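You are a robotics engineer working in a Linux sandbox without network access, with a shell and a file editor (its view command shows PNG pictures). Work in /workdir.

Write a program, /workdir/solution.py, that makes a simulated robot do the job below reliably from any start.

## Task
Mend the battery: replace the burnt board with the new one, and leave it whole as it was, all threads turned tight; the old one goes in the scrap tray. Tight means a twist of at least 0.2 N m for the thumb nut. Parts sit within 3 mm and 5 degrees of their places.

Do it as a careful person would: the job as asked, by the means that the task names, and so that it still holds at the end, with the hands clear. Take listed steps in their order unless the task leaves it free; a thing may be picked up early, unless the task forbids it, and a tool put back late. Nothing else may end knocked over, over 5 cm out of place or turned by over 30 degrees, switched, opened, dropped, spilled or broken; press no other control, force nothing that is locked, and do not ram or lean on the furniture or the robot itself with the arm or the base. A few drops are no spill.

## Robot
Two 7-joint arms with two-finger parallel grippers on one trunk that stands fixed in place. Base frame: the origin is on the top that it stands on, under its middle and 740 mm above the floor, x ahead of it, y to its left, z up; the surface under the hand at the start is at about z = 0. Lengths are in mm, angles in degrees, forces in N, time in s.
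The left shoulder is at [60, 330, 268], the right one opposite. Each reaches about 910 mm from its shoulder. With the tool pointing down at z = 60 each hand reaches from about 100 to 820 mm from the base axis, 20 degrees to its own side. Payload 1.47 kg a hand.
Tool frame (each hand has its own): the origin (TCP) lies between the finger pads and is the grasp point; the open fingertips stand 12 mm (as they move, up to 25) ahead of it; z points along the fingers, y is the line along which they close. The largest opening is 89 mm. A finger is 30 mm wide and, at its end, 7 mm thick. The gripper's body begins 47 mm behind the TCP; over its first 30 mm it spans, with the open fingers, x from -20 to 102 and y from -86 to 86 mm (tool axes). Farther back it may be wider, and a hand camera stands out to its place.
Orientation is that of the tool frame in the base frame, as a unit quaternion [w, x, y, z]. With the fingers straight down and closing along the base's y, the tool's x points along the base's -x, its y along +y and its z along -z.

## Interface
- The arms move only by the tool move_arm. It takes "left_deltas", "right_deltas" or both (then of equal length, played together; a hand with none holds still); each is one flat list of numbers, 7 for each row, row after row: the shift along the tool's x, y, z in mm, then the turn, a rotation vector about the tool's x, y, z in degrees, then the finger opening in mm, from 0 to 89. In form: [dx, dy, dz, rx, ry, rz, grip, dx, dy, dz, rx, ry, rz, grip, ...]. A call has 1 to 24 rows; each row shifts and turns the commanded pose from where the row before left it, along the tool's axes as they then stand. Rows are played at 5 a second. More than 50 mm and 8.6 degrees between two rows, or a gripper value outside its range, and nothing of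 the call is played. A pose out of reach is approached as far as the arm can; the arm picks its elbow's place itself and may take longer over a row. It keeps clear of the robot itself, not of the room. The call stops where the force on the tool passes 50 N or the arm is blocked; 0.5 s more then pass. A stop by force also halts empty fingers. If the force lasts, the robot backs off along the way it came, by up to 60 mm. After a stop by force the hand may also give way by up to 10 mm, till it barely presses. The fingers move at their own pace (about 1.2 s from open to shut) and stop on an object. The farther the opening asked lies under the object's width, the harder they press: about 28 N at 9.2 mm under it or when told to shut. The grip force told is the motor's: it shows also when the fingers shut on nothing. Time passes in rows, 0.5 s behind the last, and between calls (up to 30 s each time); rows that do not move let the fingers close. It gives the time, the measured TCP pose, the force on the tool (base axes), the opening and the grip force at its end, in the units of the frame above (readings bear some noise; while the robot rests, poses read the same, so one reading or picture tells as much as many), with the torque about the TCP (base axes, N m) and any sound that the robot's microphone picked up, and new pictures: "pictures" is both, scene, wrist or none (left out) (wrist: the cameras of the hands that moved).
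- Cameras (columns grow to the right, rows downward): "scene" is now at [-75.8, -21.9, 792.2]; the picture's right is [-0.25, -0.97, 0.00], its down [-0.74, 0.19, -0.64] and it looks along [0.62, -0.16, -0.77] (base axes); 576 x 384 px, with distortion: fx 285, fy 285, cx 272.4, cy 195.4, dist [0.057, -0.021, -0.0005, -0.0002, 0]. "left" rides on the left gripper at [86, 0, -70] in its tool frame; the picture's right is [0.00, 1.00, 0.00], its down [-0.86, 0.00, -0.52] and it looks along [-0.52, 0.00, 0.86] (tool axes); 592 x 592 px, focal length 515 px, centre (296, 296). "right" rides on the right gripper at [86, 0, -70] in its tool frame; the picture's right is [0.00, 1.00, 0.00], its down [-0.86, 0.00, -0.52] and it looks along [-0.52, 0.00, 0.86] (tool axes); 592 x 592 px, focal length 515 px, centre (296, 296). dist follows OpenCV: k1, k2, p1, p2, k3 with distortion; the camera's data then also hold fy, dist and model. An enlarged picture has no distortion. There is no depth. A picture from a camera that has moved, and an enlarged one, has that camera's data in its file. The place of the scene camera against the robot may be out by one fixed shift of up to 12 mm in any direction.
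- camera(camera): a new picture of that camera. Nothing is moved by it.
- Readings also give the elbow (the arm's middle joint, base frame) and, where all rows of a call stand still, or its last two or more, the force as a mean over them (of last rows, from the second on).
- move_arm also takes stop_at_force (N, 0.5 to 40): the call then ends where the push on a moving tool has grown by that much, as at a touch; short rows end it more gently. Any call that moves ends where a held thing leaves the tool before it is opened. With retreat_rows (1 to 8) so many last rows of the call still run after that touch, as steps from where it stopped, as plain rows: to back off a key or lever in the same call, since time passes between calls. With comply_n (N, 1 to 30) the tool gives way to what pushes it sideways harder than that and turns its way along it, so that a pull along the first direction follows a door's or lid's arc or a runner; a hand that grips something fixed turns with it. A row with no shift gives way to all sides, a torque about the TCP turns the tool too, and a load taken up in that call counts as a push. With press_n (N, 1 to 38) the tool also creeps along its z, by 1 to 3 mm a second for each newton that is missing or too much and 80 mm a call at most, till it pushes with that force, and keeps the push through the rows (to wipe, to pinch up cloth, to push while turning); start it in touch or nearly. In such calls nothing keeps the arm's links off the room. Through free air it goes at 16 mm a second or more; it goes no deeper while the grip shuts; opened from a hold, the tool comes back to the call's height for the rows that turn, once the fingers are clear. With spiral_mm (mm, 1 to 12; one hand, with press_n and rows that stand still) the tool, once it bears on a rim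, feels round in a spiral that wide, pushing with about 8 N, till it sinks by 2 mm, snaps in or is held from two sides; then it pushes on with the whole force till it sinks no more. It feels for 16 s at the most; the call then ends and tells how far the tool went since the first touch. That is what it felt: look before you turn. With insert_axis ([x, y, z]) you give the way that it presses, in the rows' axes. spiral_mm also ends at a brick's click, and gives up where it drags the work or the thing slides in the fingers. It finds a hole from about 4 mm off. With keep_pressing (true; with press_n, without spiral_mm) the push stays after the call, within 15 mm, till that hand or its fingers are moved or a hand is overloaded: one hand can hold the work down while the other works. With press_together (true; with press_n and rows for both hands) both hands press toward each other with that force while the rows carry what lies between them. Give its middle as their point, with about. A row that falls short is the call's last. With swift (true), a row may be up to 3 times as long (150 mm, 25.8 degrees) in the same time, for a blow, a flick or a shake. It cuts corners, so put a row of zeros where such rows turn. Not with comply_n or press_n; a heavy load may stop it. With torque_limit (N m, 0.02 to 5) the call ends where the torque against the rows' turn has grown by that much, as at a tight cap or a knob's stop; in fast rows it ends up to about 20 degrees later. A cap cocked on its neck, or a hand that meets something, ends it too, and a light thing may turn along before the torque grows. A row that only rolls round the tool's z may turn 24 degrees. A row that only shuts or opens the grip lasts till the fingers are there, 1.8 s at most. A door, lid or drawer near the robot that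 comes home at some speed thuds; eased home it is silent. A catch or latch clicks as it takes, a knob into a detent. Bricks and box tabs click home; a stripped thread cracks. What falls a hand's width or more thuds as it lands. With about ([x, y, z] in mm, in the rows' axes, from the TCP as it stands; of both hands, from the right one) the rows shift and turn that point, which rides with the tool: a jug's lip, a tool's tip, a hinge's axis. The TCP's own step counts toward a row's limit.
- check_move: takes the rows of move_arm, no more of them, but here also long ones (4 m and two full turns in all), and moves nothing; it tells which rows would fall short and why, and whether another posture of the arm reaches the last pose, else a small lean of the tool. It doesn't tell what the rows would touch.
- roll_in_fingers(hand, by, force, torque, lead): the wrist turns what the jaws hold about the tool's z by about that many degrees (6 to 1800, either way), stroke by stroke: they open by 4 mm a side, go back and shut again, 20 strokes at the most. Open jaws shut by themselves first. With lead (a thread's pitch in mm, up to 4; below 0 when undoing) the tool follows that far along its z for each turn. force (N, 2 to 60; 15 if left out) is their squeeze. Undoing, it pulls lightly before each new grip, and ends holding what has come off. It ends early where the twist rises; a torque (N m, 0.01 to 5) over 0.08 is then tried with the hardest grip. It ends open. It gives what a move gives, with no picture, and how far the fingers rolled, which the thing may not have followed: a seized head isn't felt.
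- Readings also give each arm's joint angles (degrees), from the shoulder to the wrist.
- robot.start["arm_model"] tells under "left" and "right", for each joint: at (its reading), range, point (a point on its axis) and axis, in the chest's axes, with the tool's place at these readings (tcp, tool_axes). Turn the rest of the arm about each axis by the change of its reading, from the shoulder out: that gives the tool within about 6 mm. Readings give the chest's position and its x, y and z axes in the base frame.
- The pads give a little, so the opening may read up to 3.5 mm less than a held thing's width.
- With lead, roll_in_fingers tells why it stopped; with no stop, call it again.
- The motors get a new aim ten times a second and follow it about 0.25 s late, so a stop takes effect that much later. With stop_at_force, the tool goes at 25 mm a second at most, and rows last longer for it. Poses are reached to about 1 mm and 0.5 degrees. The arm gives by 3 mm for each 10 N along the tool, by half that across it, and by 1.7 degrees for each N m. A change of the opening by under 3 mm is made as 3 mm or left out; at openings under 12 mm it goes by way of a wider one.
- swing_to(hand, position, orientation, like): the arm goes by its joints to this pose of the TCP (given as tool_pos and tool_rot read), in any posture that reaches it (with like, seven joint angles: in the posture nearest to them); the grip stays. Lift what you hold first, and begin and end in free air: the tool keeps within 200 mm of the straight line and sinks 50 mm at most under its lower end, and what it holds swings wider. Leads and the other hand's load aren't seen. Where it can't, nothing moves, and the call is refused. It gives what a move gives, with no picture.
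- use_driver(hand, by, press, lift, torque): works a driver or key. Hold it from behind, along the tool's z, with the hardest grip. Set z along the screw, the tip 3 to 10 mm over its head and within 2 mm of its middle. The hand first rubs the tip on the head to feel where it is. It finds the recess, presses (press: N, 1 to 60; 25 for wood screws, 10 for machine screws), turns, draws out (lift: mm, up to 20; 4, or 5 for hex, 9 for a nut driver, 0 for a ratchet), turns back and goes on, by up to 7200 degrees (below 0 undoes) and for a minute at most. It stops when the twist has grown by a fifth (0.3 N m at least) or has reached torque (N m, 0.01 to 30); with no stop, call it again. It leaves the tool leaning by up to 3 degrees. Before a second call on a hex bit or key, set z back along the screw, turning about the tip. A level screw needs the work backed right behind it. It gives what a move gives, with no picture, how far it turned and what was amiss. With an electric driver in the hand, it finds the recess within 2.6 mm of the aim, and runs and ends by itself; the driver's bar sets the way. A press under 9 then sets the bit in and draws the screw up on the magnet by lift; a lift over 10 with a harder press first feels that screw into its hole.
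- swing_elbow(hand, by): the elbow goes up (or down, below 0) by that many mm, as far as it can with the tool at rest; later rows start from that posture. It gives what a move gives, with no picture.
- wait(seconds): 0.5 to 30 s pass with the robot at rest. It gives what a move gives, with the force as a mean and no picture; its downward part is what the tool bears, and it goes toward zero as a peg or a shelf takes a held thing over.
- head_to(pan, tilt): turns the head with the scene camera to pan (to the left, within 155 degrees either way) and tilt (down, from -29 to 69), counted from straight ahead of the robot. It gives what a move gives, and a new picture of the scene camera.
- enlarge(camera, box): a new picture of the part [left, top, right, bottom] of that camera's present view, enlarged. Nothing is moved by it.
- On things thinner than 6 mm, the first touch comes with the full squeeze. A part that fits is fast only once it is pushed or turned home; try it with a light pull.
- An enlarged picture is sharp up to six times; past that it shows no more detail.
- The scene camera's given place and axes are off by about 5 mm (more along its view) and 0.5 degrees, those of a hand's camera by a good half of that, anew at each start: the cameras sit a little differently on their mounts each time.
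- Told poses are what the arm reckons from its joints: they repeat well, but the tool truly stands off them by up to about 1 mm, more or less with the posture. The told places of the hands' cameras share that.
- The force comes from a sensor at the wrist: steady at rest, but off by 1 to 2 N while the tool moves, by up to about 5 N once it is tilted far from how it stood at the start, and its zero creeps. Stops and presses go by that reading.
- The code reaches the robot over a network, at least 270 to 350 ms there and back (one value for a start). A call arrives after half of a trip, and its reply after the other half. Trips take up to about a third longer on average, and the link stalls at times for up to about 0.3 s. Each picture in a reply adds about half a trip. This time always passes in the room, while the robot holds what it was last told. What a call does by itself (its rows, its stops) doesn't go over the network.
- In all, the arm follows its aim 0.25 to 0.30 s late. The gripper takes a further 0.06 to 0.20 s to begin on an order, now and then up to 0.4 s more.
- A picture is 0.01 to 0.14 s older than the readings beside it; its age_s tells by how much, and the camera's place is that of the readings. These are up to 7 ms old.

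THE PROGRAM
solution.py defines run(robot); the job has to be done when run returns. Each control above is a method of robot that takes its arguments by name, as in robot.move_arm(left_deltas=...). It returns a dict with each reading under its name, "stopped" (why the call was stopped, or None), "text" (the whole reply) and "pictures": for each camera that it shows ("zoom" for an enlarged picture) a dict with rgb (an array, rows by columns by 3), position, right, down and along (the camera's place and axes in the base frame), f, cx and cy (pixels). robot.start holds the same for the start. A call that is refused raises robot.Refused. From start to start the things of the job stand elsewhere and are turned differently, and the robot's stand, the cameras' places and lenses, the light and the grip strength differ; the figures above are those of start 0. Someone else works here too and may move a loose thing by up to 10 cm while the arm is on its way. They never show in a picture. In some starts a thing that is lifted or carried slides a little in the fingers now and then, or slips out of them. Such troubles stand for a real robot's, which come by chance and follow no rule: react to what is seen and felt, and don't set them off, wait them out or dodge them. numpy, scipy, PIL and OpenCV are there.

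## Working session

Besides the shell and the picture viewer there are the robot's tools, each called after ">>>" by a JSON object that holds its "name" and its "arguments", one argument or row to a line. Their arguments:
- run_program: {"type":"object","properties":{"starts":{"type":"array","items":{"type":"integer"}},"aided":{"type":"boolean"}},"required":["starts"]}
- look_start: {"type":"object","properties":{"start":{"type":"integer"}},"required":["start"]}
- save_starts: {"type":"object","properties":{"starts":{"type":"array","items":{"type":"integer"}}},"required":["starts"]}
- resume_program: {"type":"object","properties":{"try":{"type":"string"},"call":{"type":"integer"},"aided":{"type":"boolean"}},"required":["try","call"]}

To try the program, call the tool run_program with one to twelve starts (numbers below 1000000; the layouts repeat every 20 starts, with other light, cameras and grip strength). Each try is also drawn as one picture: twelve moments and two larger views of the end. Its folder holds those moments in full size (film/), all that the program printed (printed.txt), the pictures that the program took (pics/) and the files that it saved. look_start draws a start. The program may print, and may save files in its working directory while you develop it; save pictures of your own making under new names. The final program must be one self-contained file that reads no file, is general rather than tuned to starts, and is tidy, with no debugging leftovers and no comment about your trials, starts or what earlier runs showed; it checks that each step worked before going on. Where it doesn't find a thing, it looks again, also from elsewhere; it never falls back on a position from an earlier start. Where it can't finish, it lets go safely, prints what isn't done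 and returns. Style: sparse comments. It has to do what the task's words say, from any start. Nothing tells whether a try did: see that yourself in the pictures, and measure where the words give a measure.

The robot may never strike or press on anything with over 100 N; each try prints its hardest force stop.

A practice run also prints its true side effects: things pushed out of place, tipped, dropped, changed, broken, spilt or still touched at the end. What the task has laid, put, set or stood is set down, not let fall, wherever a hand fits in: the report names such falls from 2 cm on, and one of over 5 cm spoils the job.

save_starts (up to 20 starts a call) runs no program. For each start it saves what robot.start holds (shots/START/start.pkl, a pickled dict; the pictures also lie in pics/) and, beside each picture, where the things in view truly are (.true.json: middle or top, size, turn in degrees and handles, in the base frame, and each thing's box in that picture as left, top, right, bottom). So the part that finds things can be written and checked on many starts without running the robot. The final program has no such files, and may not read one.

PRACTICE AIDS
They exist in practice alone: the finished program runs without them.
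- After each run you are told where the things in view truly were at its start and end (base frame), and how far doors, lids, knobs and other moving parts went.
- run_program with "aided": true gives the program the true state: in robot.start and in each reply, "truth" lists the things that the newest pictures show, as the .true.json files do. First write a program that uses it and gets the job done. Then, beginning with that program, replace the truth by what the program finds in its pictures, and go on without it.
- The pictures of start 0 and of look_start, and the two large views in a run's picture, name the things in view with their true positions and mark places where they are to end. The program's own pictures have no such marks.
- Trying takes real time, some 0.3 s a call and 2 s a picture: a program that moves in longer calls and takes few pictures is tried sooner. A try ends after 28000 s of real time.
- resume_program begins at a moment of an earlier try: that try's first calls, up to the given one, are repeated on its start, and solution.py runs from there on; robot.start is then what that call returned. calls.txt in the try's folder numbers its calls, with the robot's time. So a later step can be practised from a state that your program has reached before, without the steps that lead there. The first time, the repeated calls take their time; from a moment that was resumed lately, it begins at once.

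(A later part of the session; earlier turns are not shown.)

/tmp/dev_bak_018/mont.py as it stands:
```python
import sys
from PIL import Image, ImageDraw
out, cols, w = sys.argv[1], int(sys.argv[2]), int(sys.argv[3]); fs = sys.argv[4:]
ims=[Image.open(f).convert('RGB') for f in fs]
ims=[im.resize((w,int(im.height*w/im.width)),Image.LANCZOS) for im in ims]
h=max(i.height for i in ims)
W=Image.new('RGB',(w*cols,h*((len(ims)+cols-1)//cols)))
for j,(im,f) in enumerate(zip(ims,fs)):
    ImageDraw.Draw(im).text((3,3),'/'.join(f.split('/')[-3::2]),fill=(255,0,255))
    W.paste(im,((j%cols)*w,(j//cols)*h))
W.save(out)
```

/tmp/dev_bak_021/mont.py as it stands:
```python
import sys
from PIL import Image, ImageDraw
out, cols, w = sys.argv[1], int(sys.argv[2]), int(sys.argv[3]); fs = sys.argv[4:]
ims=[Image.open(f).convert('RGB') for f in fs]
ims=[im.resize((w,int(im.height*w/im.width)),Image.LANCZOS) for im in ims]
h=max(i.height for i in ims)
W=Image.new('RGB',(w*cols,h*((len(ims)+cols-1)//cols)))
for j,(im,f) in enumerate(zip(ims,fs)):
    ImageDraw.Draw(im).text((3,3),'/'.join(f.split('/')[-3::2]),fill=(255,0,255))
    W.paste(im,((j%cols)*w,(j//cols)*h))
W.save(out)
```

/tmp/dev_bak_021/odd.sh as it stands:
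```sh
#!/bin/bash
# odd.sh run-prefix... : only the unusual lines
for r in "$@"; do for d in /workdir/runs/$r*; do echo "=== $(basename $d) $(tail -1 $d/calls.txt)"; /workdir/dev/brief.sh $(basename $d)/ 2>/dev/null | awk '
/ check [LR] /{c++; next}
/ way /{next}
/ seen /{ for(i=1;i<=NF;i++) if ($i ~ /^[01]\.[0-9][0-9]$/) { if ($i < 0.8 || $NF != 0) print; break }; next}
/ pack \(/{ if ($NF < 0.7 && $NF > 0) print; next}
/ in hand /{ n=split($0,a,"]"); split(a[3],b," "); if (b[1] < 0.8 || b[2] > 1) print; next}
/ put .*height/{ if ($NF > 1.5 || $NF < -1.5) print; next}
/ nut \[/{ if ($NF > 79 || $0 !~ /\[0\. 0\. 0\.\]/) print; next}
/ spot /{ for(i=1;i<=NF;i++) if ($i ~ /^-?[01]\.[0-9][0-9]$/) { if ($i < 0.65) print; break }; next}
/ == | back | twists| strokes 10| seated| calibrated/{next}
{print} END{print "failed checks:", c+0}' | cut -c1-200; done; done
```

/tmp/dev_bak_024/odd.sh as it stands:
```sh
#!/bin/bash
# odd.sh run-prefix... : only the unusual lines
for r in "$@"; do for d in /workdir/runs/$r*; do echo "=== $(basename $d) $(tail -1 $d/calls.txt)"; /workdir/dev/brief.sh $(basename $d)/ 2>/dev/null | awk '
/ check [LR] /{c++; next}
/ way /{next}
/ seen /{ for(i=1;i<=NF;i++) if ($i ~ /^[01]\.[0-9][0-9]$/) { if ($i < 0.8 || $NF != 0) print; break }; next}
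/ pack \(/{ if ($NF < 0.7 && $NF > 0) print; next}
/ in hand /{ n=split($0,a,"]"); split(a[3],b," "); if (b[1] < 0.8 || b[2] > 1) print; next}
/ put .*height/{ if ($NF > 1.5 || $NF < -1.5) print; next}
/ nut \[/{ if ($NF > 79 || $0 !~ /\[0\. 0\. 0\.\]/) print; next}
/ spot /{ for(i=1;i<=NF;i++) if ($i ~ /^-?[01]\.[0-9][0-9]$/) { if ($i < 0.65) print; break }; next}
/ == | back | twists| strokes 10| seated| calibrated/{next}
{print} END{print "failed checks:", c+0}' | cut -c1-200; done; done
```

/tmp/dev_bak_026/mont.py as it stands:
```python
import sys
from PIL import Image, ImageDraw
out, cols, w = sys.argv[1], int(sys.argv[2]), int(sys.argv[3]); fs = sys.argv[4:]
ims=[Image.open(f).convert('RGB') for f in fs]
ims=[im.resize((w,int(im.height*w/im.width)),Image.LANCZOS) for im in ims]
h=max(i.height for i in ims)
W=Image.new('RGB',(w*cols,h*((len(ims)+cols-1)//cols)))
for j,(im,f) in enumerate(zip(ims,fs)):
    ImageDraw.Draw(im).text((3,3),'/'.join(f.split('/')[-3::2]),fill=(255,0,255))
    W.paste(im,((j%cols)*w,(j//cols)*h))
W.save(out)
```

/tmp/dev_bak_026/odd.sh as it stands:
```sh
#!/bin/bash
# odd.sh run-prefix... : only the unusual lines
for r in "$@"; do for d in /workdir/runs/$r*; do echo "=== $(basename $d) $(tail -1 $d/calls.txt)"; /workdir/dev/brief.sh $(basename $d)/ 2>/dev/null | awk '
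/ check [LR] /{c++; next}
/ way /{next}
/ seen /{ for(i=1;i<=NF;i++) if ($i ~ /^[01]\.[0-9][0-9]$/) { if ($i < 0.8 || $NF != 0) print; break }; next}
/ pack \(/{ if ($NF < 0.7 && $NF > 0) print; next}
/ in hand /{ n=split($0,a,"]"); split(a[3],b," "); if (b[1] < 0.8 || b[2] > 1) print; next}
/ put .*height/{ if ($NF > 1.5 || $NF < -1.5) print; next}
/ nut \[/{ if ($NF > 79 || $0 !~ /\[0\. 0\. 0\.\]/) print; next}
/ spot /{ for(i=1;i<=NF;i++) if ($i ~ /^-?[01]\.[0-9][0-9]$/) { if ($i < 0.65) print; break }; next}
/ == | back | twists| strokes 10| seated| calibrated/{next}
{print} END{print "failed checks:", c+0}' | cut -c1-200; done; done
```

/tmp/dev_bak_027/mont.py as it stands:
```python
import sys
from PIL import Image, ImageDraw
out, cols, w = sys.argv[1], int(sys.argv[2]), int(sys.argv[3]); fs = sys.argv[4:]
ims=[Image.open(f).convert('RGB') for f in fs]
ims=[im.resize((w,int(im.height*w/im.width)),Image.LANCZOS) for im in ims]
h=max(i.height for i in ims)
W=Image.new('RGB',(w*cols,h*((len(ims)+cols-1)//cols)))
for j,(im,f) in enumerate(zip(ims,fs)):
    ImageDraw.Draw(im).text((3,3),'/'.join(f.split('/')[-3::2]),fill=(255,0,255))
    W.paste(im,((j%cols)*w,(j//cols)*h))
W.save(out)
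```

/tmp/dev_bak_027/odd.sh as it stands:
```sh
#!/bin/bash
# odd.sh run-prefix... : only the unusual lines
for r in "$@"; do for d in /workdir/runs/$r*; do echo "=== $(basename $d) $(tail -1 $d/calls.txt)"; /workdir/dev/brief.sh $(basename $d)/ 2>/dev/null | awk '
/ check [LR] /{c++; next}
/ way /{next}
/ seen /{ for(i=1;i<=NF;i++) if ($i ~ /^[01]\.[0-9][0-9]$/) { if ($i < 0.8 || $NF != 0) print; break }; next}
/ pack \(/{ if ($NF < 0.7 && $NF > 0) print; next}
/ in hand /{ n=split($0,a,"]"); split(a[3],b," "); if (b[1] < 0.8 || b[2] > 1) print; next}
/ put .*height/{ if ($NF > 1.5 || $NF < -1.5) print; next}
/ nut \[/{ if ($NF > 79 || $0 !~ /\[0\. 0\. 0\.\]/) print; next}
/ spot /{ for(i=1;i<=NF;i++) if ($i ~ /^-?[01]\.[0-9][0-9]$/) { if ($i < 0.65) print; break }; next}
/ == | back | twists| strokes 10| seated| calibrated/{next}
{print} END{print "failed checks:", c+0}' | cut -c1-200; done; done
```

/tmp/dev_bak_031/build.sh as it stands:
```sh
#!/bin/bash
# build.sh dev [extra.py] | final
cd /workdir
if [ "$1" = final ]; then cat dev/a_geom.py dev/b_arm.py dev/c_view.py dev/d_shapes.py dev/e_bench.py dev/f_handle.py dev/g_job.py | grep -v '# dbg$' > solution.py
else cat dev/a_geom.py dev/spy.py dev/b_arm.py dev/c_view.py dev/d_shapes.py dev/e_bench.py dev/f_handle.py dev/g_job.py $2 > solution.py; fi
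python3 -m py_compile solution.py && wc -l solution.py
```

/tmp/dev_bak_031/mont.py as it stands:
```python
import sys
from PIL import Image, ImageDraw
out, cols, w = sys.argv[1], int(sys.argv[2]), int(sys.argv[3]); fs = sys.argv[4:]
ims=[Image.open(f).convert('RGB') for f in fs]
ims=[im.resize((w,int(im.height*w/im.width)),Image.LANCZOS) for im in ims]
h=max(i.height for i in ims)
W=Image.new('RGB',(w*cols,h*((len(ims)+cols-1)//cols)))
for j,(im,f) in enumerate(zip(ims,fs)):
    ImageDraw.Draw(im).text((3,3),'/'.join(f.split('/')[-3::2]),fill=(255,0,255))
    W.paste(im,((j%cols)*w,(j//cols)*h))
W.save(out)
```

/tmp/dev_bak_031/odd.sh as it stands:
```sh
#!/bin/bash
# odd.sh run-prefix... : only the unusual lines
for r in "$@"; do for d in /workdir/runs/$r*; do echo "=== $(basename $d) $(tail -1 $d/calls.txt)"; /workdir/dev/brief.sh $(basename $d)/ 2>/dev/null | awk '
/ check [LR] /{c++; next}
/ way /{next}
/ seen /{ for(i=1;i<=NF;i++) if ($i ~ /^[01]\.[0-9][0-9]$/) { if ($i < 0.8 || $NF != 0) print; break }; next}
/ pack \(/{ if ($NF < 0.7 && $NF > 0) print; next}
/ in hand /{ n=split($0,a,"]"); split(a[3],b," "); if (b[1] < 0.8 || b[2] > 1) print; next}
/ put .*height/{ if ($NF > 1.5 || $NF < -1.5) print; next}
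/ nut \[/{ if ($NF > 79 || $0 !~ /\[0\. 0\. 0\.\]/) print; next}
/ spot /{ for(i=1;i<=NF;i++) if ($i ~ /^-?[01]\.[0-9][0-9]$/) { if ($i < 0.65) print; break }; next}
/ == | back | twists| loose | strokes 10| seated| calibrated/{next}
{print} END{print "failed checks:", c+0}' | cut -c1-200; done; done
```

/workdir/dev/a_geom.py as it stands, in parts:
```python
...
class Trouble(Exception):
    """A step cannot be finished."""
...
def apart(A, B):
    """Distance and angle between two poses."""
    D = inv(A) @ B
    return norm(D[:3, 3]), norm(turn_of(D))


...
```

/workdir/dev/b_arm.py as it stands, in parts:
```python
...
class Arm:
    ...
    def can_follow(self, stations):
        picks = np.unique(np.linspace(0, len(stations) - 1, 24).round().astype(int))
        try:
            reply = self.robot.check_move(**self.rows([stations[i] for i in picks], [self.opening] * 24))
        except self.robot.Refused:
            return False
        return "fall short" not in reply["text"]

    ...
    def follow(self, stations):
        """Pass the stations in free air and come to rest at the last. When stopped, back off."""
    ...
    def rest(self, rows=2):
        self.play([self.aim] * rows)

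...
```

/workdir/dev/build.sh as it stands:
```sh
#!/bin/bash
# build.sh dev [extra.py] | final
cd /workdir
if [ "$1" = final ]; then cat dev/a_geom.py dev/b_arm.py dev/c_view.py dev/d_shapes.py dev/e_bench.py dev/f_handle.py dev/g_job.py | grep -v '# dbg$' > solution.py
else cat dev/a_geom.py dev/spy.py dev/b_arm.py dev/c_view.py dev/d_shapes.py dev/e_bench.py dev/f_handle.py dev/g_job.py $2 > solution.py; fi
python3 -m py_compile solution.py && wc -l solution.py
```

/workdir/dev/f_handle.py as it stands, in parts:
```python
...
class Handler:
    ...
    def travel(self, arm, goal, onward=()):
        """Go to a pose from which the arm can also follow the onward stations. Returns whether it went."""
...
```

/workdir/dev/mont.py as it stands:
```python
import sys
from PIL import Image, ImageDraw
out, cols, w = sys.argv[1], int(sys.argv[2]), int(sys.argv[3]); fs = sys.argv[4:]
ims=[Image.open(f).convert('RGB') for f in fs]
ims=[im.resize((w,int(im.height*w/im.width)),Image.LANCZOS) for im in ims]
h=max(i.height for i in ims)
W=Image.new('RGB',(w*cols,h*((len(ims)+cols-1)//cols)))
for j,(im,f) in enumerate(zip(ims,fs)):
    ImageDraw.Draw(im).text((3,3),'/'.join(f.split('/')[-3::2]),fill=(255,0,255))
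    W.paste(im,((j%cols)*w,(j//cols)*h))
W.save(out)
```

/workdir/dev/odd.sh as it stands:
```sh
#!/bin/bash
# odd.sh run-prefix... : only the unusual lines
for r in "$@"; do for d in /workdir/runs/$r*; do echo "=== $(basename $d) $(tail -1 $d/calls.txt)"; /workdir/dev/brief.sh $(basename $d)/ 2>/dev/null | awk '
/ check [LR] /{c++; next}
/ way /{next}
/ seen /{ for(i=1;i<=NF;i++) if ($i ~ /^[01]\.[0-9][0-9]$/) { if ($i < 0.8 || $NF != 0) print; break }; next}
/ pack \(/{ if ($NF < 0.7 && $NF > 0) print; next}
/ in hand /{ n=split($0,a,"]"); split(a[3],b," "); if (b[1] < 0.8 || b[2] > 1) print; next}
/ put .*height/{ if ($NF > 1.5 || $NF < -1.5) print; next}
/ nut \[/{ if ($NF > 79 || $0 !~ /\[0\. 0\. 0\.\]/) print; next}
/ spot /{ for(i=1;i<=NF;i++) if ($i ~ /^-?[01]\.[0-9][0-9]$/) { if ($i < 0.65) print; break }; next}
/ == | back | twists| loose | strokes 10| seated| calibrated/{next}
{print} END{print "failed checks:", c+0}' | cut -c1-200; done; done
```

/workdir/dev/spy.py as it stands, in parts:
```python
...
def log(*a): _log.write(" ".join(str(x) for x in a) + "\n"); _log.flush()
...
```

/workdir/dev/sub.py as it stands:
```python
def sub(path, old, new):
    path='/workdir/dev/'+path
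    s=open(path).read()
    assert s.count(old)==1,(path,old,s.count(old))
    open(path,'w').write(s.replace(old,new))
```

View /workdir/runs/037_start402/film.png

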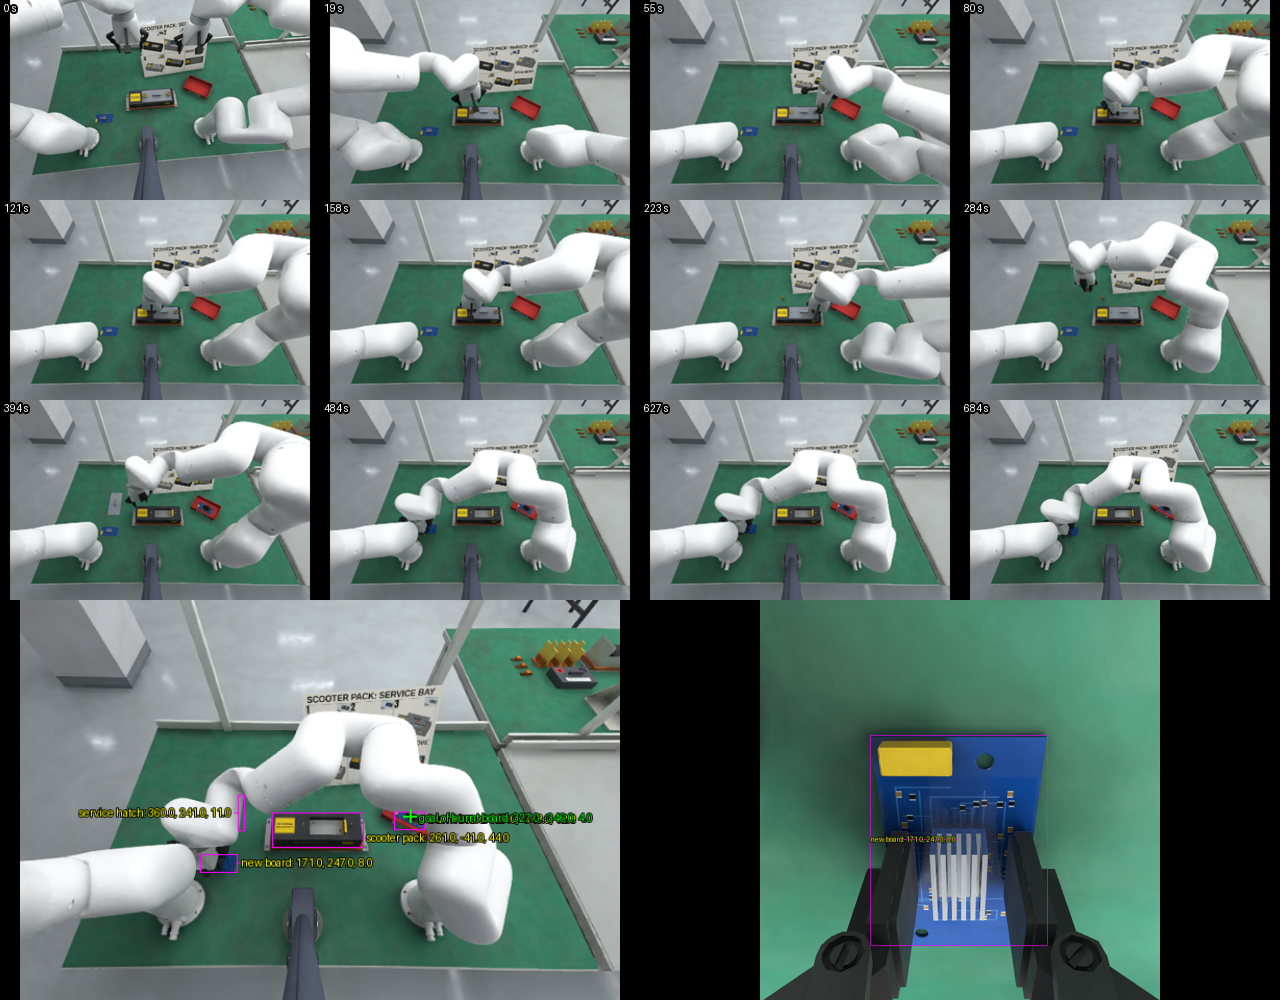

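```bash
cd /workdir; awk '{ if ($4==p) {n++} else { if (p) print f, p, "x" n; f=$1" "$2; n=1; p=$4 } } END {print f,p,"x" n}' runs/037_start402/calls.txt | tail -75; ls runs/037_start402/pics/*.png | tail -30 | xargs -n1 basename | tr '\n' ' '; python3 dev/mont.py tmp/m409.png 4 400 $(ls runs/037_start409/pics/*.png | tail -8); python3 dev/mont.py tmp/m417.png 4 400 $(ls runs/037_start417/pics/*.png | tail -12)
```

```text
1 1.4 head_to x1
2 6.3 swing_elbow x1
3 6.7 check_move x1
4 10.7 move_arm x1
5 11.0 check_move x1
6 13.3 move_arm x2
8 15.0 check_move x1
9 16.9 move_arm x2
11 18.6 check_move x1
12 21.5 move_arm x2
14 23.2 check_move x1
15 26.7 move_arm x2
17 28.3 check_move x1
18 31.2 move_arm x2
20 33.4 check_move x1
21 39.2 move_arm x2
23 40.7 check_move x1
24 44.9 move_arm x2
26 46.7 check_move x1
27 48.6 move_arm x2
29 50.3 check_move x1
30 53.8 move_arm x2
32 55.4 check_move x1
33 58.4 move_arm x2
35 60.1 check_move x1
36 63.9 move_arm x2
38 67.3 swing_elbow x1
39 67.7 check_move x1
40 69.7 move_arm x1
41 70.1 check_move x1
42 71.2 move_arm x29
71 160.2 check_move x1
72 164.1 move_arm x11
83 181.5 check_move x1
84 187.2 move_arm x2
86 189.1 check_move x1
87 190.2 move_arm x27
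114 278.3 check_move x1
115 283.9 move_arm x12
127 303.1 check_move x1
128 307.1 move_arm x10
138 321.7 check_move x1
139 326.2 move_arm x11
150 343.9 check_move x1
151 348.4 move_arm x10
161 363.2 check_move x1
162 369.0 move_arm x9
171 386.5 check_move x5
176 393.9 move_arm x9
185 408.9 check_move x672
857 676.0 move_arm x7
000_left.png 000_right.png 000_scene.png 001_scene.png 009_left.png 012_left.png 016_left.png 020_left.png 023_left.png 032_right.png 035_right.png 039_right.png 043_right.png 047_right.png 053_right.png 096_right.png 107_right.png 113_right.png 150_right.png 160_right.png 163_right.png 175_right.png 185_right.png 188_right.png 202_right.png 208_right.png 217_right.png 
```

View /workdir/tmp/m409.png

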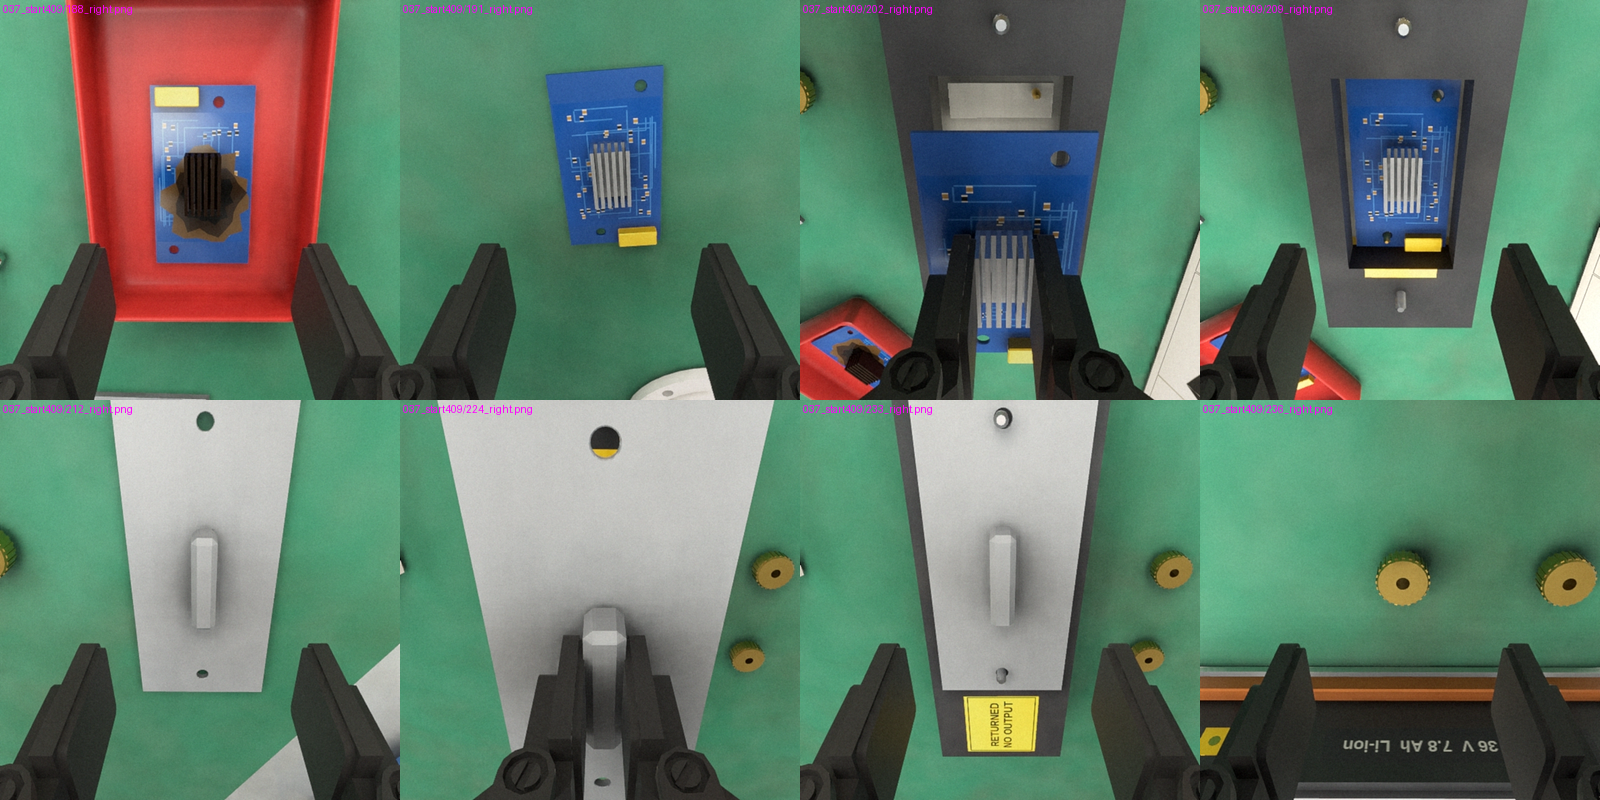

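View /workdir/tmp/m417.png

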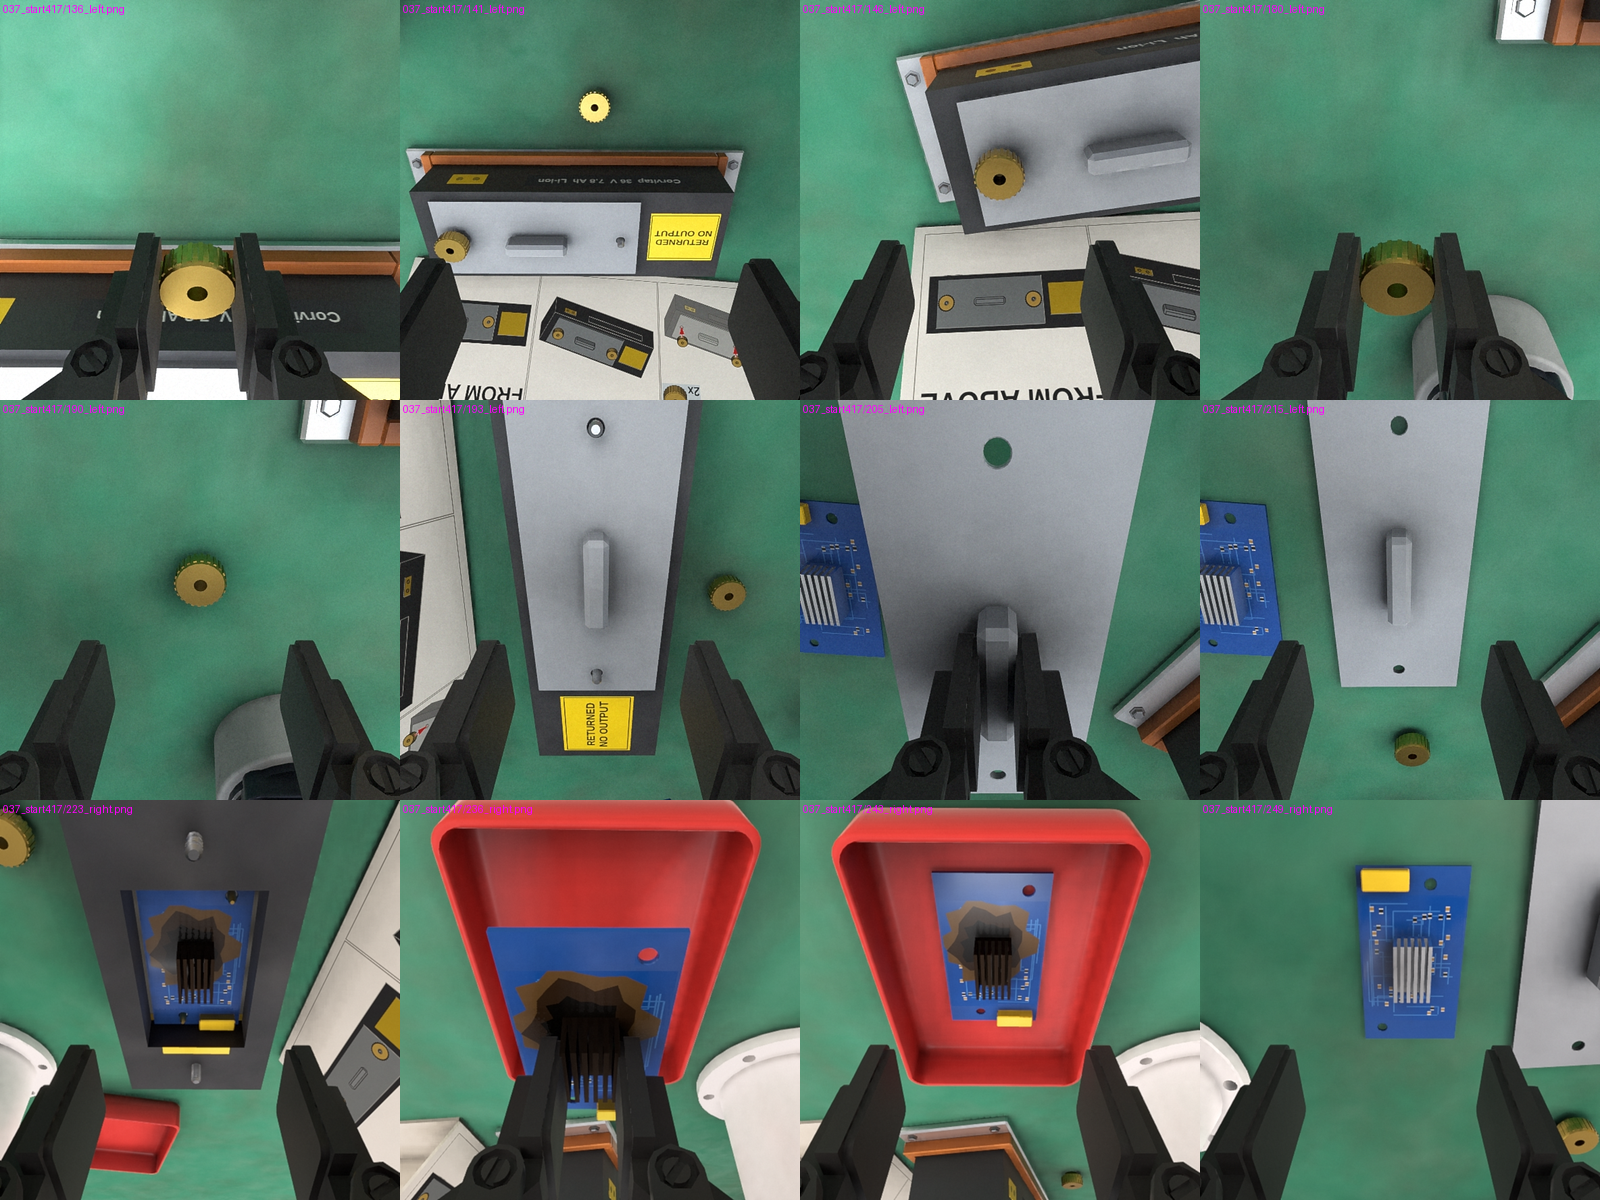

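```bash
cd /workdir/dev; cp -r /workdir/dev /tmp/dev_bak_037; grep -n "def follow" -A12 b_arm.py; grep -n "def carry" -A36 f_handle.py; grep -n "def take" -A50 f_handle.py; grep -n "def travel" -A14 f_handle.py;  grep -n "self.find(" g_job.py f_handle.py
```

```text
159:    def follow(self, stations):
160-        """Pass the stations in free air and come to rest at the last. When stopped, back off."""
161-        poses = [self.aim] + through(self.aim, stations)
162-        stopped = self.play(poses[1:] + stations[-1:])
163-        if stopped:
164-            reached = np.argmin([sum(apart(T, self.tool)) for T in poses])
165-            self.play(through(self.aim, poses[max(0, reached - 2):max(1, reached)][::-1]))
166-            raise Bump(f"the {self.side} arm was stopped ({stopped})")
167-
168-    def settle(self, T):
169-        """Come to rest at T, and make up for what the joints lag behind."""
170-        self.follow([T])
171-        for _ in range(3):
393:    def carry(self, thing, goals=None, setter=None):
394-        """Bring a thing to one of the goals, or else aside, whatever happens to it on the way.
395-
396-        A nut that lands on its stud is left there, as the thread may hold it.
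397-        """
398-        for _ in range(TRIES):
399-            arm = next((arm for arm in self.arms if arm.held is thing), None)
400-            if not arm and (self.bench.on_stud(thing) or not goals and self.bench.lies_aside(thing)):
401-                return
402-            try:
403-                targets = final = goals or self.bench.spots(thing)
404-                if not arm:
405-                    way = self.take(thing, final)
406-                    arm, targets = way.arm, way.goals
407-                if targets is not final:
408-                    self.put(arm, targets)
409-                elif (setter or self.put)(arm, targets):
410-                    return
411-                if arm.held and goals:
412-                    self.put(arm, self.bench.spots(thing))
413-            except Missing as missing:
414-                log("   MISSING", missing.thing.name)  # dbg
415-                self.find(missing.thing)
416-            except Bump:
417-                log("   BUMP")  # dbg
418-                self.bench.headroom += 25
419-                if self.bench.headroom > 80:
420-                    raise
421-        raise Trouble(f"the {thing.name} doesn't stay in the fingers or doesn't go to its place")
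422-
423-
290:    def take(self, thing, goals):
291-        for _ in range(TRIES):
292-            way = self.approach(thing, goals)
293-            arm, grip, expected, lie = way.arm, way.grip, thing.pose, thing.lie
294-            seen = self.sight(thing, arm.look())
295-            shift, turn = apart(expected, thing.pose)
296-            if not seen or thing.lie is not lie:
297-                thing.failures.append(expected @ grip.pose)
298-            elif shift < 15 and turn < 8:
299-                break
300-            if not seen:
301-                raise Missing(thing)
302-        else:
303-            raise Missing(thing)
304-        T = thing.pose @ grip.pose
305-        arm.opening = grip.opening
306-        arm.settle(backed(T, 36))
307-        T = backed(arm.aim, -36)
308-        blocked = arm.feel(T, 4, 8)
309-        if not blocked:
310-            arm.fingers(max(0, grip.width - 12))
311-        if blocked or abs(arm.gap - grip.width) > 2.5:
312-            arm.fingers(grip.opening)
313-            arm.follow([backed(arm.aim, HOVER)])
314-            thing.failures.append(T)
315-            raise Missing(thing)
316-        arm.held, arm.grip = thing, grip
317-        if arm.feel(raised(T, 20), 4, 12):
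318-            arm.feel(T)
319-            self.let_go(arm)
320-            thing.failures.append(T)
321-            raise Missing(thing)
322-        arm.follow([raised(T, LIFT)])
323-        arm.grip = grip.release
324-        return way
325-
326-    def let_go(self, arm):
327-        arm.held = None
328-        arm.fingers(arm.grip.opening)
329-        arm.follow([backed(arm.aim, HOVER)])
330-
331-    def bring_over(self, arm, goals):
332-        """Carry the held thing above the easiest goal, and measure both there."""
333-        thing, bench = arm.held, self.bench
334-        for _ in range(TRIES):
335-            for _, goal in self.ranked(arm, thing, arm.grip, goals, 12):
336-                T = goal.pose @ arm.grip.pose
337-                if self.travel(arm, backed(T, HOVER), [T]):
338-                    break
339-            else:
340-                return None
34:    def travel(self, arm, goal, onward=()):
35-        """Go to a pose from which the arm can also follow the onward stations. Returns whether it went."""
36-        arm.lift_elbow()
37-        routes = self.bench.routes(arm, arm.aim, arm.present_roll(), goal, arm.held, arm.grip)
38-        for stations in itertools.islice(routes, 0, 8, 2):
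39-            if arm.can_follow(stations + list(onward)):
40-                arm.follow(stations)
41-                return True
42-        return False
43-
44-    def use(self, arm):
45-        """Take the other arm out of this one's way."""
46-        if arm is self.active:
47-            return
48-        for idle in self.workers:
g_job.py:214:                self.find(nut)
g_job.py:236:                self.find(nut)
f_handle.py:347:                self.find(goal.base)
f_handle.py:380:            self.find(thing)
f_handle.py:385:            self.find(thing)
f_handle.py:389:            self.find(goal.base)
f_handle.py:415:                self.find(missing.thing)
```

```bash
cd /workdir/dev; cat > _w.py <<'EOF'
from sub import sub
sub('b_arm.py', '''            reached = np.argmin([sum(apart(T, self.tool)) for T in poses])
''', '''            reached = np.argmin([sum(apart(T, self.tool)) for T in poses])
            if "left the tool" in stopped:  # no obstacle; this may be told a call after the fingers have shown it
                self.rest()
                return self.follow(poses[reached:])
''')
sub('f_handle.py', '''            if arm.can_follow(stations + list(onward)):
                arm.follow(stations)
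                return True
        return False
''', '''            if arm.can_follow(stations + list(onward)):
                try:
                    arm.follow(stations)
                except Bump as bump:
                    self.keep_higher(bump)
                    return self.travel(arm, goal, onward)
                return True
        return False

    def keep_higher(self, bump):
        log("   BUMP")  # dbg
        self.bench.headroom += 25
        if self.bench.headroom > 80:
            raise Trouble(bump)
''')
sub('f_handle.py', '''            except Bump:
                log("   BUMP")  # dbg
                self.bench.headroom += 25
                if self.bench.headroom > 80:
                    raise
''', '''            except Bump as bump:
                self.keep_higher(bump)
''')
EOF
python3 _w.py; rm _w.py; cd ..; dev/build.sh dev
```

```text
1722 solution.py
```

>>> {"name": "run_program", "arguments": {
  "starts": [402,409,417],
  "aided": true
}}

```text
start 402: the program ran to its end; ended at 637 s after 730 calls; force stops 0; side effects: none; picture: runs/038_start402/film.png
truly, at the start (base frame, mm): new board middle [170.0, 247.0, 8.0], turned 87.0 degrees; service hatch middle [260.0, -70.0, 79.0], turned -90.0 degrees; thumb nut middle [260.0, 0.0, 79.0], turned -90.0 degrees; thumb nut middle [260.0, -140.0, 79.0], turned -90.0 degrees; scrap top [327.0, -346.0, 4.0], turned -123.0 degrees; leaflet middle [555.0, -210.0, 133.0], turned -84.0 degrees; scrap tray middle [327.0, -346.0, 15.0], turned -123.0 degrees; scooter pack middle [260.0, -40.0, 44.0], turned -90.0 degrees
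truly, at the end (base frame, mm): new board middle [173.0, 245.0, 8.0], turned 87.0 degrees; service hatch middle [360.0, 241.0, 11.0], turned 0.0 degrees; thumb nut middle [379.0, 140.0, 8.0], turned 136.0 degrees; burnt board middle [326.0, -350.0, 12.0], turned 57.0 degrees; scrap top [327.0, -346.0, 4.0], turned -123.0 degrees; scooter pack middle [260.0, -41.0, 44.0], turned -90.0 degrees
Stopped: the new board doesn't stay in the fingers or doesn't go to its place. Not done: fit the new board; fit the hatch; screw a thumb nut on tight; screw a thumb nut on tight; check the closed pack.

start 409: the program ran to its end; ended at 1060 s after 542 calls; force stops 0; side effects: none; picture: runs/038_start409/film.png
truly, at the start (base frame, mm): new board middle [242.0, -164.0, 8.0], turned -152.0 degrees; service hatch middle [570.0, -40.0, 79.0], turned 0.0 degrees; thumb nut middle [500.0, -40.0, 79.0], turned 0.0 degrees; thumb nut middle [640.0, -40.0, 79.0], turned 0.0 degrees; scrap top [806.0, -163.0, 4.0], turned 32.0 degrees; scooter pack middle [540.0, -40.0, 44.0], turned 0.0 degrees; leaflet middle [742.0, 205.0, 133.0], turned 1.0 degrees
truly, at the end (base frame, mm): service hatch middle [570.0, -39.0, 78.0], turned 0.0 degrees; thumb nut middle [500.0, -39.0, 79.0], turned -50.0 degrees; thumb nut middle [640.0, -39.0, 79.0], turned 30.0 degrees; burnt board middle [802.0, -165.0, 12.0], turned 32.0 degrees; scrap top [806.0, -163.0, 4.0], turned 32.0 degrees; scooter pack middle [540.0, -39.0, 44.0], turned 0.0 degrees; leaflet middle [742.0, 205.0, 133.0], turned 1.0 degrees; scrap tray middle [806.0, -163.0, 15.0], turned 32.0 degrees
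The new board is in, the pack is closed with both nuts tight, and the burnt board is in the tray.

start 417: the program ran to its end; ended at 882 s after 457 calls; force stops 0; side effects: none; picture: runs/038_start417/film.png
truly, at the start (base frame, mm): new board middle [204.0, 217.0, 8.0], turned 25.0 degrees; service hatch middle [260.0, -170.0, 79.0], turned -90.0 degrees; thumb nut middle [260.0, -100.0, 79.0], turned -90.0 degrees; thumb nut middle [260.0, -240.0, 79.0], turned -90.0 degrees; leaflet middle [453.0, -125.0, 133.0], turned -96.0 degrees; scooter pack middle [260.0, -140.0, 44.0], turned -90.0 degrees; scrap tray middle [170.0, -478.0, 15.0], turned -104.0 degrees
truly, at the end (base frame, mm): service hatch middle [260.0, -171.0, 78.0], turned -91.0 degrees; thumb nut middle [260.0, -100.0, 79.0], turned -63.0 degrees; thumb nut middle [260.0, -240.0, 79.0], turned 71.0 degrees; burnt board middle [168.0, -485.0, 12.0], turned 76.0 degrees; scrap top [170.0, -478.0, 4.0], turned -104.0 degrees; scooter pack middle [260.0, -140.0, 44.0], turned -90.0 degrees; leaflet middle [453.0, -125.0, 133.0], turned -96.0 degrees; scrap tray middle [170.0, -478.0, 15.0], turned -104.0 degrees
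The new board is in, the pack is closed with both nuts tight, and the burnt board is in the tray.
```

```bash
cd /workdir; awk '/== fit the new/{f=1} f' runs/038_start402/log.txt | cut -c1-420 | head -50; echo ....; tail -14 runs/038_start402/log.txt | cut -c1-300; dev/odd.sh 038_start409 038_start417 | cut -c1-220
```

```text
== fit the new board
   way new board right 2.3 grip -90/0 (260.9 -71.5 50.0|-90.0 0.0) rolls 79 -128 stretch 518 258 z 148
#172 check R right hand would fall short: row 12 (row 12: the arm would meet the other arm; short by 14.0 mm and 0.0 degrees; another posture of the arm reaches the last pose)
#173 check R right hand would fall short: row 12 (row 12: the arm would meet the other arm; short by 14.0 mm and 0.0 degrees; another posture of the arm reaches the last pose)
#174 check R right hand would fall short: row 10, 11, 12 (row 10: the arm would meet the other arm; short by 98.0 mm and 0.0 degrees; another posture of the arm reaches the last pose)
#175 check R right hand would fall short: row 10, 11, 12 (row 10: the arm would meet the other arm; short by 98.0 mm and 0.0 degrees; another posture of the arm reaches the last pose)
   way new board right 2.4 grip 0/0 (260.9 -71.5 50.0|-90.0 0.0) rolls -11 142 stretch 518 258 z 148
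#176 check R ok
#177 move_ R  t393 n24 g60.0 p[291.6,62.2,149.8] yaw29.3 tilt0.3 q[42,3,17,127,-1,50,31] F[-0.2,-0.3,-0.2] Mz0.00 gap60.0/0 
#178 move_ R  t396 n11 g60.0 p[181.4,252.0,98.7] yaw89.2 tilt0.4 q[58,34,24,94,-16,54,0] F[-0.1,-0.2,-0.1] Mz-0.01 gap60.0/0 
#179 move_ R {'pictures': 'wrist'} t397 n1 g60.0 p[181.5,252.0,98.8] yaw89.2 tilt0.3 q[58,34,24,94,-16,54,0] F[0.2,-0.2,0.1] Mz-0.01 gap60.0/0 
   sight new board 0 (171.7 248.8 0.0|84.0 0.0) (171.0 246.6 0.3|86.7 0.0) 1.00 0.85
   sight new board 0 (171.7 248.8 0.0|84.0 0.0) (171.0 246.7 0.5|86.7 0.6) 1.00 0.84
   seen new board 1.00 (171.0 246.6 0.3|86.7 0.0) 0
#180 move_ R  t399 n2 g25.0 p[169.9,247.5,64.3] yaw86.7 tilt0.2 q[59,35,23,98,-17,49,3] F[-0.2,0.1,0.0] Mz-0.01 gap24.8/0 
#181 move_ R  t400 n2 g25.0 p[171.4,246.5,66.0] yaw86.7 tilt0.2 q[59,35,23,98,-17,49,3] F[0.0,0.0,0.1] Mz-0.01 gap24.8/0 
#182 move_ R  t401 n2 g25.0 p[171.0,246.6,64.7] yaw86.8 tilt0.3 q[59,35,22,98,-17,49,3] F[-0.1,0.1,0.2] Mz-0.01 gap24.8/0 
#183 move_ R {'stop_at_force': 8} t404 n9 g25.0 p[171.4,247.2,28.1] yaw86.8 tilt0.3 q[60,39,21,98,-19,45,4] F[0.0,0.2,0.2] Mz0.00 gap24.8/0 
#184 move_ R  t406 n1 g6.0 p[171.5,247.2,28.5] yaw86.8 tilt0.3 q[60,39,21,98,-19,45,4] F[0.1,0.0,0.7] Mz0.00 gap18.0/28 
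      T (newboa,[171,247,8],87,0)
#185 move_ R {'stop_at_force': 12} t407 n5 g6.0 p[171.3,246.5,48.3] yaw86.8 tilt0.3 q[60,37,22,98,-18,47,4] F[-0.1,-0.1,-0.7] Mz-0.01 gap18.0/28 
      T (newboa,[171,246,28],87,0)
#186 move_ R  t409 n2 g6.0 p[171.0,246.7,68.4] yaw86.8 tilt0.3 q[59,35,23,98,-17,49,3] F[0.1,-0.1,-0.2] Mz-0.01 gap18.0/28 right hand out of reach, approached as far as the arm can: row 1 (row 1: the arm would meet the other arm; short by 15.0 mm and 0.0 degrees)
      T (newboa,[171,246,48],87,0)
#187 move_ R  t410 n1 g6.0 p[172.5,245.8,48.8] yaw86.7 tilt0.5 q[60,37,22,98,-18,48,4] F[-0.2,0.2,-0.1] Mz0.00 gap18.0/28 
      T (newboa,[173,245,29],87,0)
   BUMP
#188 check R right hand would fall short: row 1, 2 (row 1: the arm would meet the other arm; short by 80.0 mm and 0.0 degrees; another posture of the arm reaches the last pose)
#189 check R right hand would fall short: row 1, 2 (row 1: the arm would meet the other arm; short by 80.0 mm and 0.0 degrees; another posture of the arm reaches the last pose)
#190 check R right hand would fall short: row 1, 2, 3 (row 1: the arm would meet the other arm; short by 81.0 mm and 0.0 degrees; another posture of the arm reaches the last pose)
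#191 check R right hand would fall short: row 1, 2, 3 (row 1: the arm would meet the other arm; short by 140.0 mm and 0.0 degrees; another posture of the arm reaches the last pose)
#192 check R right hand would fall short: row 1, 2 (row 1: the arm would meet the other arm; short by 201.0 mm and 0.0 degrees; another posture of the arm reaches the last pose)
#193 check R right hand would fall short: row 1, 2 (row 1: the arm would meet the other arm; short by 201.0 mm and 0.0 degrees; another posture of the arm reaches the last pose)
#194 check R right hand would fall short: row 1 (row 1: the arm would meet the other arm; short by 29.0 mm and 0.0 degrees; another posture of the arm reaches the last pose)
#195 check R right hand would fall short: row 1 (row 1: the arm would meet the other arm; short by 29.0 mm and 0.0 degrees; another posture of the arm reaches the last pose)
#196 check R right hand would fall short: row 1 (row 1: the arm would meet the other arm; short by 81.0 mm and 0.0 degrees; another posture of the arm reaches the last pose)
#197 check R right hand would fall short: row 1, 2 (row 1: the arm would meet the other arm; short by 140.0 mm and 0.0 degrees; another posture of the arm reaches the last pose)
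#198 check R right hand would fall short: row 1 (row 1: the arm would meet the other arm; short by 29.0 mm and 0.0 degrees; another posture of the arm reaches the last pose)
#199 check R right hand would fall short: row 1 (row 1: the arm would meet the other arm; short by 29.0 mm and 0.0 degrees; another posture of the arm reaches the last pose)
#200 check R right hand would fall short: row 1 (row 1: the arm would meet the other arm; short by 81.0 mm and 0.0 degrees; another posture of the arm reaches the last pose)
#201 check R right hand would fall short: row 1, 2 (row 1: the arm would meet the other arm; short by 140.0 mm and 0.0 degrees; another posture of the arm reaches the last pose)
#202 check R right hand would fall short: row 1 (row 1: the arm would meet the other arm; short by 29.0 mm and 0.0 degrees; another posture of the arm reaches the last pose)
#203 check R right hand would fall short: row 1 (row 1: the arm would meet the other arm; short by 29.0 mm and 0.0 degrees; another posture of the arm reaches the last pose)
#204 check R right hand would fall short: row 1 (row 1: the arm would meet the other arm; short by 81.0 mm and 0.0 degrees; another posture of the arm reaches the last pose)
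#205 check R right hand would fall short: row 1, 2 (row 1: the arm would meet the other arm; short by 140.0 mm and 0.0 degrees; another posture of the arm reaches the last pose)
#206 check R right hand would fall short: row 1, 2 (row 1: the arm would meet the other arm; short by 201.0 mm and 0.0 degrees; another posture of the arm reaches the last pose)
#207 check R right hand would fall short: row 1, 2 (row 1: the arm would meet the other arm; short by 201.0 mm and 0.0 degrees; another posture of the arm reaches the last pose)
#208 check R right hand would fall short: row 1, 2 (row 1: the arm would meet the other arm; short by 201.0 mm and 0.0 degrees; another posture of the arm reaches the last pose)
#209 check R right hand would fall short: row 1, 2 (row 1: the arm would meet the other arm; short by 201.0 mm and 0.0 degrees; another posture of the arm reaches the last pose)
#210 check R right hand would fall short: row 1 (row 1: the arm would meet the other arm; short by 29.0 mm and 0.0 degrees; another posture of the arm reaches the last pose)
....
#719 check R right hand would fall short: row 1, 2 (row 1: the arm would meet the other arm; short by 140.0 mm and 0.0 degrees; another posture of the arm reaches the last pose)
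#720 check R right hand would fall short: row 1 (row 1: the arm would meet the other arm; short by 29.0 mm and 0.0 degrees; another posture of the arm reaches the last pose)
#721 check R right hand would fall short: row 1 (row 1: the arm would meet the other arm; short by 29.0 mm and 0.0 degrees; another posture of the arm reaches the last pose)
#722 check R right hand would fall short: row 1 (row 1: the arm would meet the other arm; short by 81.0 mm and 0.0 degrees; another posture of the arm reaches the last pose)
#723 check R right hand would fall short: row 1, 2 (row 1: the arm would meet the other arm; short by 140.0 mm and 0.0 degrees; another posture of the arm reaches the last pose)
#724 move_ R {'stop_at_force': 4} t628 n10 g6.0 p[172.6,246.0,28.4] yaw86.8 tilt0.3 q[60,39,21,98,-19,45,4] F[-1.0,0.1,0.8] Mz0.01 gap18.0/28 stopped in row 10 (right hand): TOUCH
      T (newboa,[173,246,8],87,0)
#725 move_ R  t630 n1 g25.0 p[172.4,245.3,28.4] yaw86.8 tilt0.2 q[60,39,21,99,-19,45,4] F[-0.9,0.3,0.4] Mz0.00 gap24.8/0 
      T (newboa,[173,245,8],87,0)
#726 move_ R  t631 n3 g25.0 p[172.0,245.8,69.7] yaw86.8 tilt0.4 q[59,35,23,98,-17,50,3] F[-0.9,0.2,0.1] Mz-0.01 gap24.8/0 right hand out of reach, approached as far as the arm can: row 2 (row 2: the arm would meet the other arm; short by 29.0 mm and 0.0 degrees)
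#727 move_ R  t632 n2 g25.0 p[172.2,245.3,28.5] yaw86.8 tilt0.5 q[60,39,21,98,-19,45,4] F[-0.7,0.2,0.5] Mz0.00 gap24.8/0 
#728 move_ R  t634 n1 g31.8 p[172.0,245.5,28.0] yaw86.8 tilt0.5 q[60,39,21,98,-19,45,4] F[-0.8,0.1,0.4] Mz0.00 gap32.0/0 
#729 move_ R  t635 n7 g31.8 p[172.1,246.0,68.6] yaw86.8 tilt0.5 q[59,35,23,98,-17,50,3] F[-0.8,-0.1,0.2] Mz0.00 gap32.0/0 right hand out of reach, approached as far as the arm can: row 2 (row 2: the arm would meet the other arm; short by 34.0 mm and 0.0 degrees)
#730 move_ R  t637 n2 g31.8 p[172.2,245.1,28.4] yaw86.8 tilt0.4 q[60,39,21,98,-19,45,4] F[-0.9,0.2,0.4] Mz0.00 gap32.0/0 
=== 038_start409 542 1060.2 s move_arm
#190 in hand hatch [ 0.74 0.68 -0. ] [-0.44 -0.17 0.16] 0.80 6 (571.5 -39.1 137.3|0.4 0.6)
#208 move_ R t441 n2 g13.2 p[540.0,-159.8,82.6] yaw-90.2 tilt0.2 q[33,19,-14,118,6,43,104] F[-0.4,-0.2,0.1] Mz0.01 gap13.3/0 stopped in row 2 (right hand): the held thing left the tool; the commanded 
#208 MISSING thumb nut
#215 seen thumb nut 0.84 (493.7 -160.4 0.1|-0.0 0.0) 1
#218 seen thumb nut 0.88 (494.0 -160.5 0.1|-0.0 0.0) 1
#237 seen thumb nut 0.72 (500.9 -202.9 -0.1|-89.6 0.0) 2
#241 seen thumb nut 0.88 (501.0 -202.2 0.0|-90.1 0.0) 2
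#245 seen thumb nut 0.75 (501.4 -202.9 0.1|-90.0 0.0) 2
#277 move_ R t568 n2 g13.2 p[496.0,-221.5,82.7] yaw-0.1 tilt0.1 q[21,9,-7,132,1,38,12] F[-0.3,-0.5,0.0] Mz0.01 gap13.3/0 stopped in row 2 (right hand): the held thing left the tool; the commanded pose
#277 MISSING thumb nut
#281 seen thumb nut 1.00 (470.1 -263.0 0.0|-0.0 0.0) 1
#284 seen thumb nut 0.88 (470.4 -262.7 0.1|17.6 0.0) 1
#306 seen thumb nut 0.71 (500.4 -202.9 -0.1|-88.7 0.0) 2
#310 seen thumb nut 0.87 (500.8 -202.9 0.0|-90.4 0.0) 2
#314 seen thumb nut 0.81 (500.9 -203.3 0.1|-89.6 0.0) 2
#363 nut [0. 0. 0.] height 79.06
#387 turns 5.99
#428 in hand thumb nut [ 0.78 -0.25 0.72] [ 0.67 -0.22 0. ] 0.82 6 (639.9 -37.9 148.1|-123.5 0.7)
#435 nut [0. 0. 0.] height 80.04
#466 turns 6.01
#540 closed 0.91
failed checks: 0
=== 038_start417 457 881.9 s move_arm
#1 spot scrap tray 0.13 (676.0 -608.0 0.0|168.1 0.0)
#16 spot scrap tray 0.35 (164.0 -472.0 0.0|76.4 0.0)
#197 move_ L t382 n2 g0.0 p[261.3,-170.0,153.6] yaw-90.2 tilt0.2 q[107,23,-44,106,18,57,-35] F[-0.8,0.5,0.4] Mz0.00 gap0.0/20 stopped in row 2 (left hand): the held thing left the tool; the commanded 
#197 MISSING hatch
#240 seen scrap tray 0.79 (167.7 -484.6 0.0|76.0 0.0) 0
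#261 move_ R t496 n2 g6.0 p[203.6,218.8,84.6] yaw25.5 tilt0.3 q[46,32,33,102,-22,51,64] F[-0.4,-0.1,0.1] Mz-0.01 gap5.9/0 stopped in row 2 (right hand): the held thing left the tool; the commanded pos
#261 MISSING new board
#302 in hand hatch [-1.46 0.01 0.33] [-0.16 0.57 0.07] 0.78 6 (258.8 -169.4 137.9|-89.8 0.5)
#339 nut [0. 0. 0.] height 79.09
#363 turns 6.00
#402 in hand thumb nut [0.76 0.48 0.48] [ 0.26 -0.27 0. ] 0.74 6 (259.4 -240.2 148.2|79.9 0.4)
#433 turns 6.03
#455 closed 0.93
failed checks: 21
```

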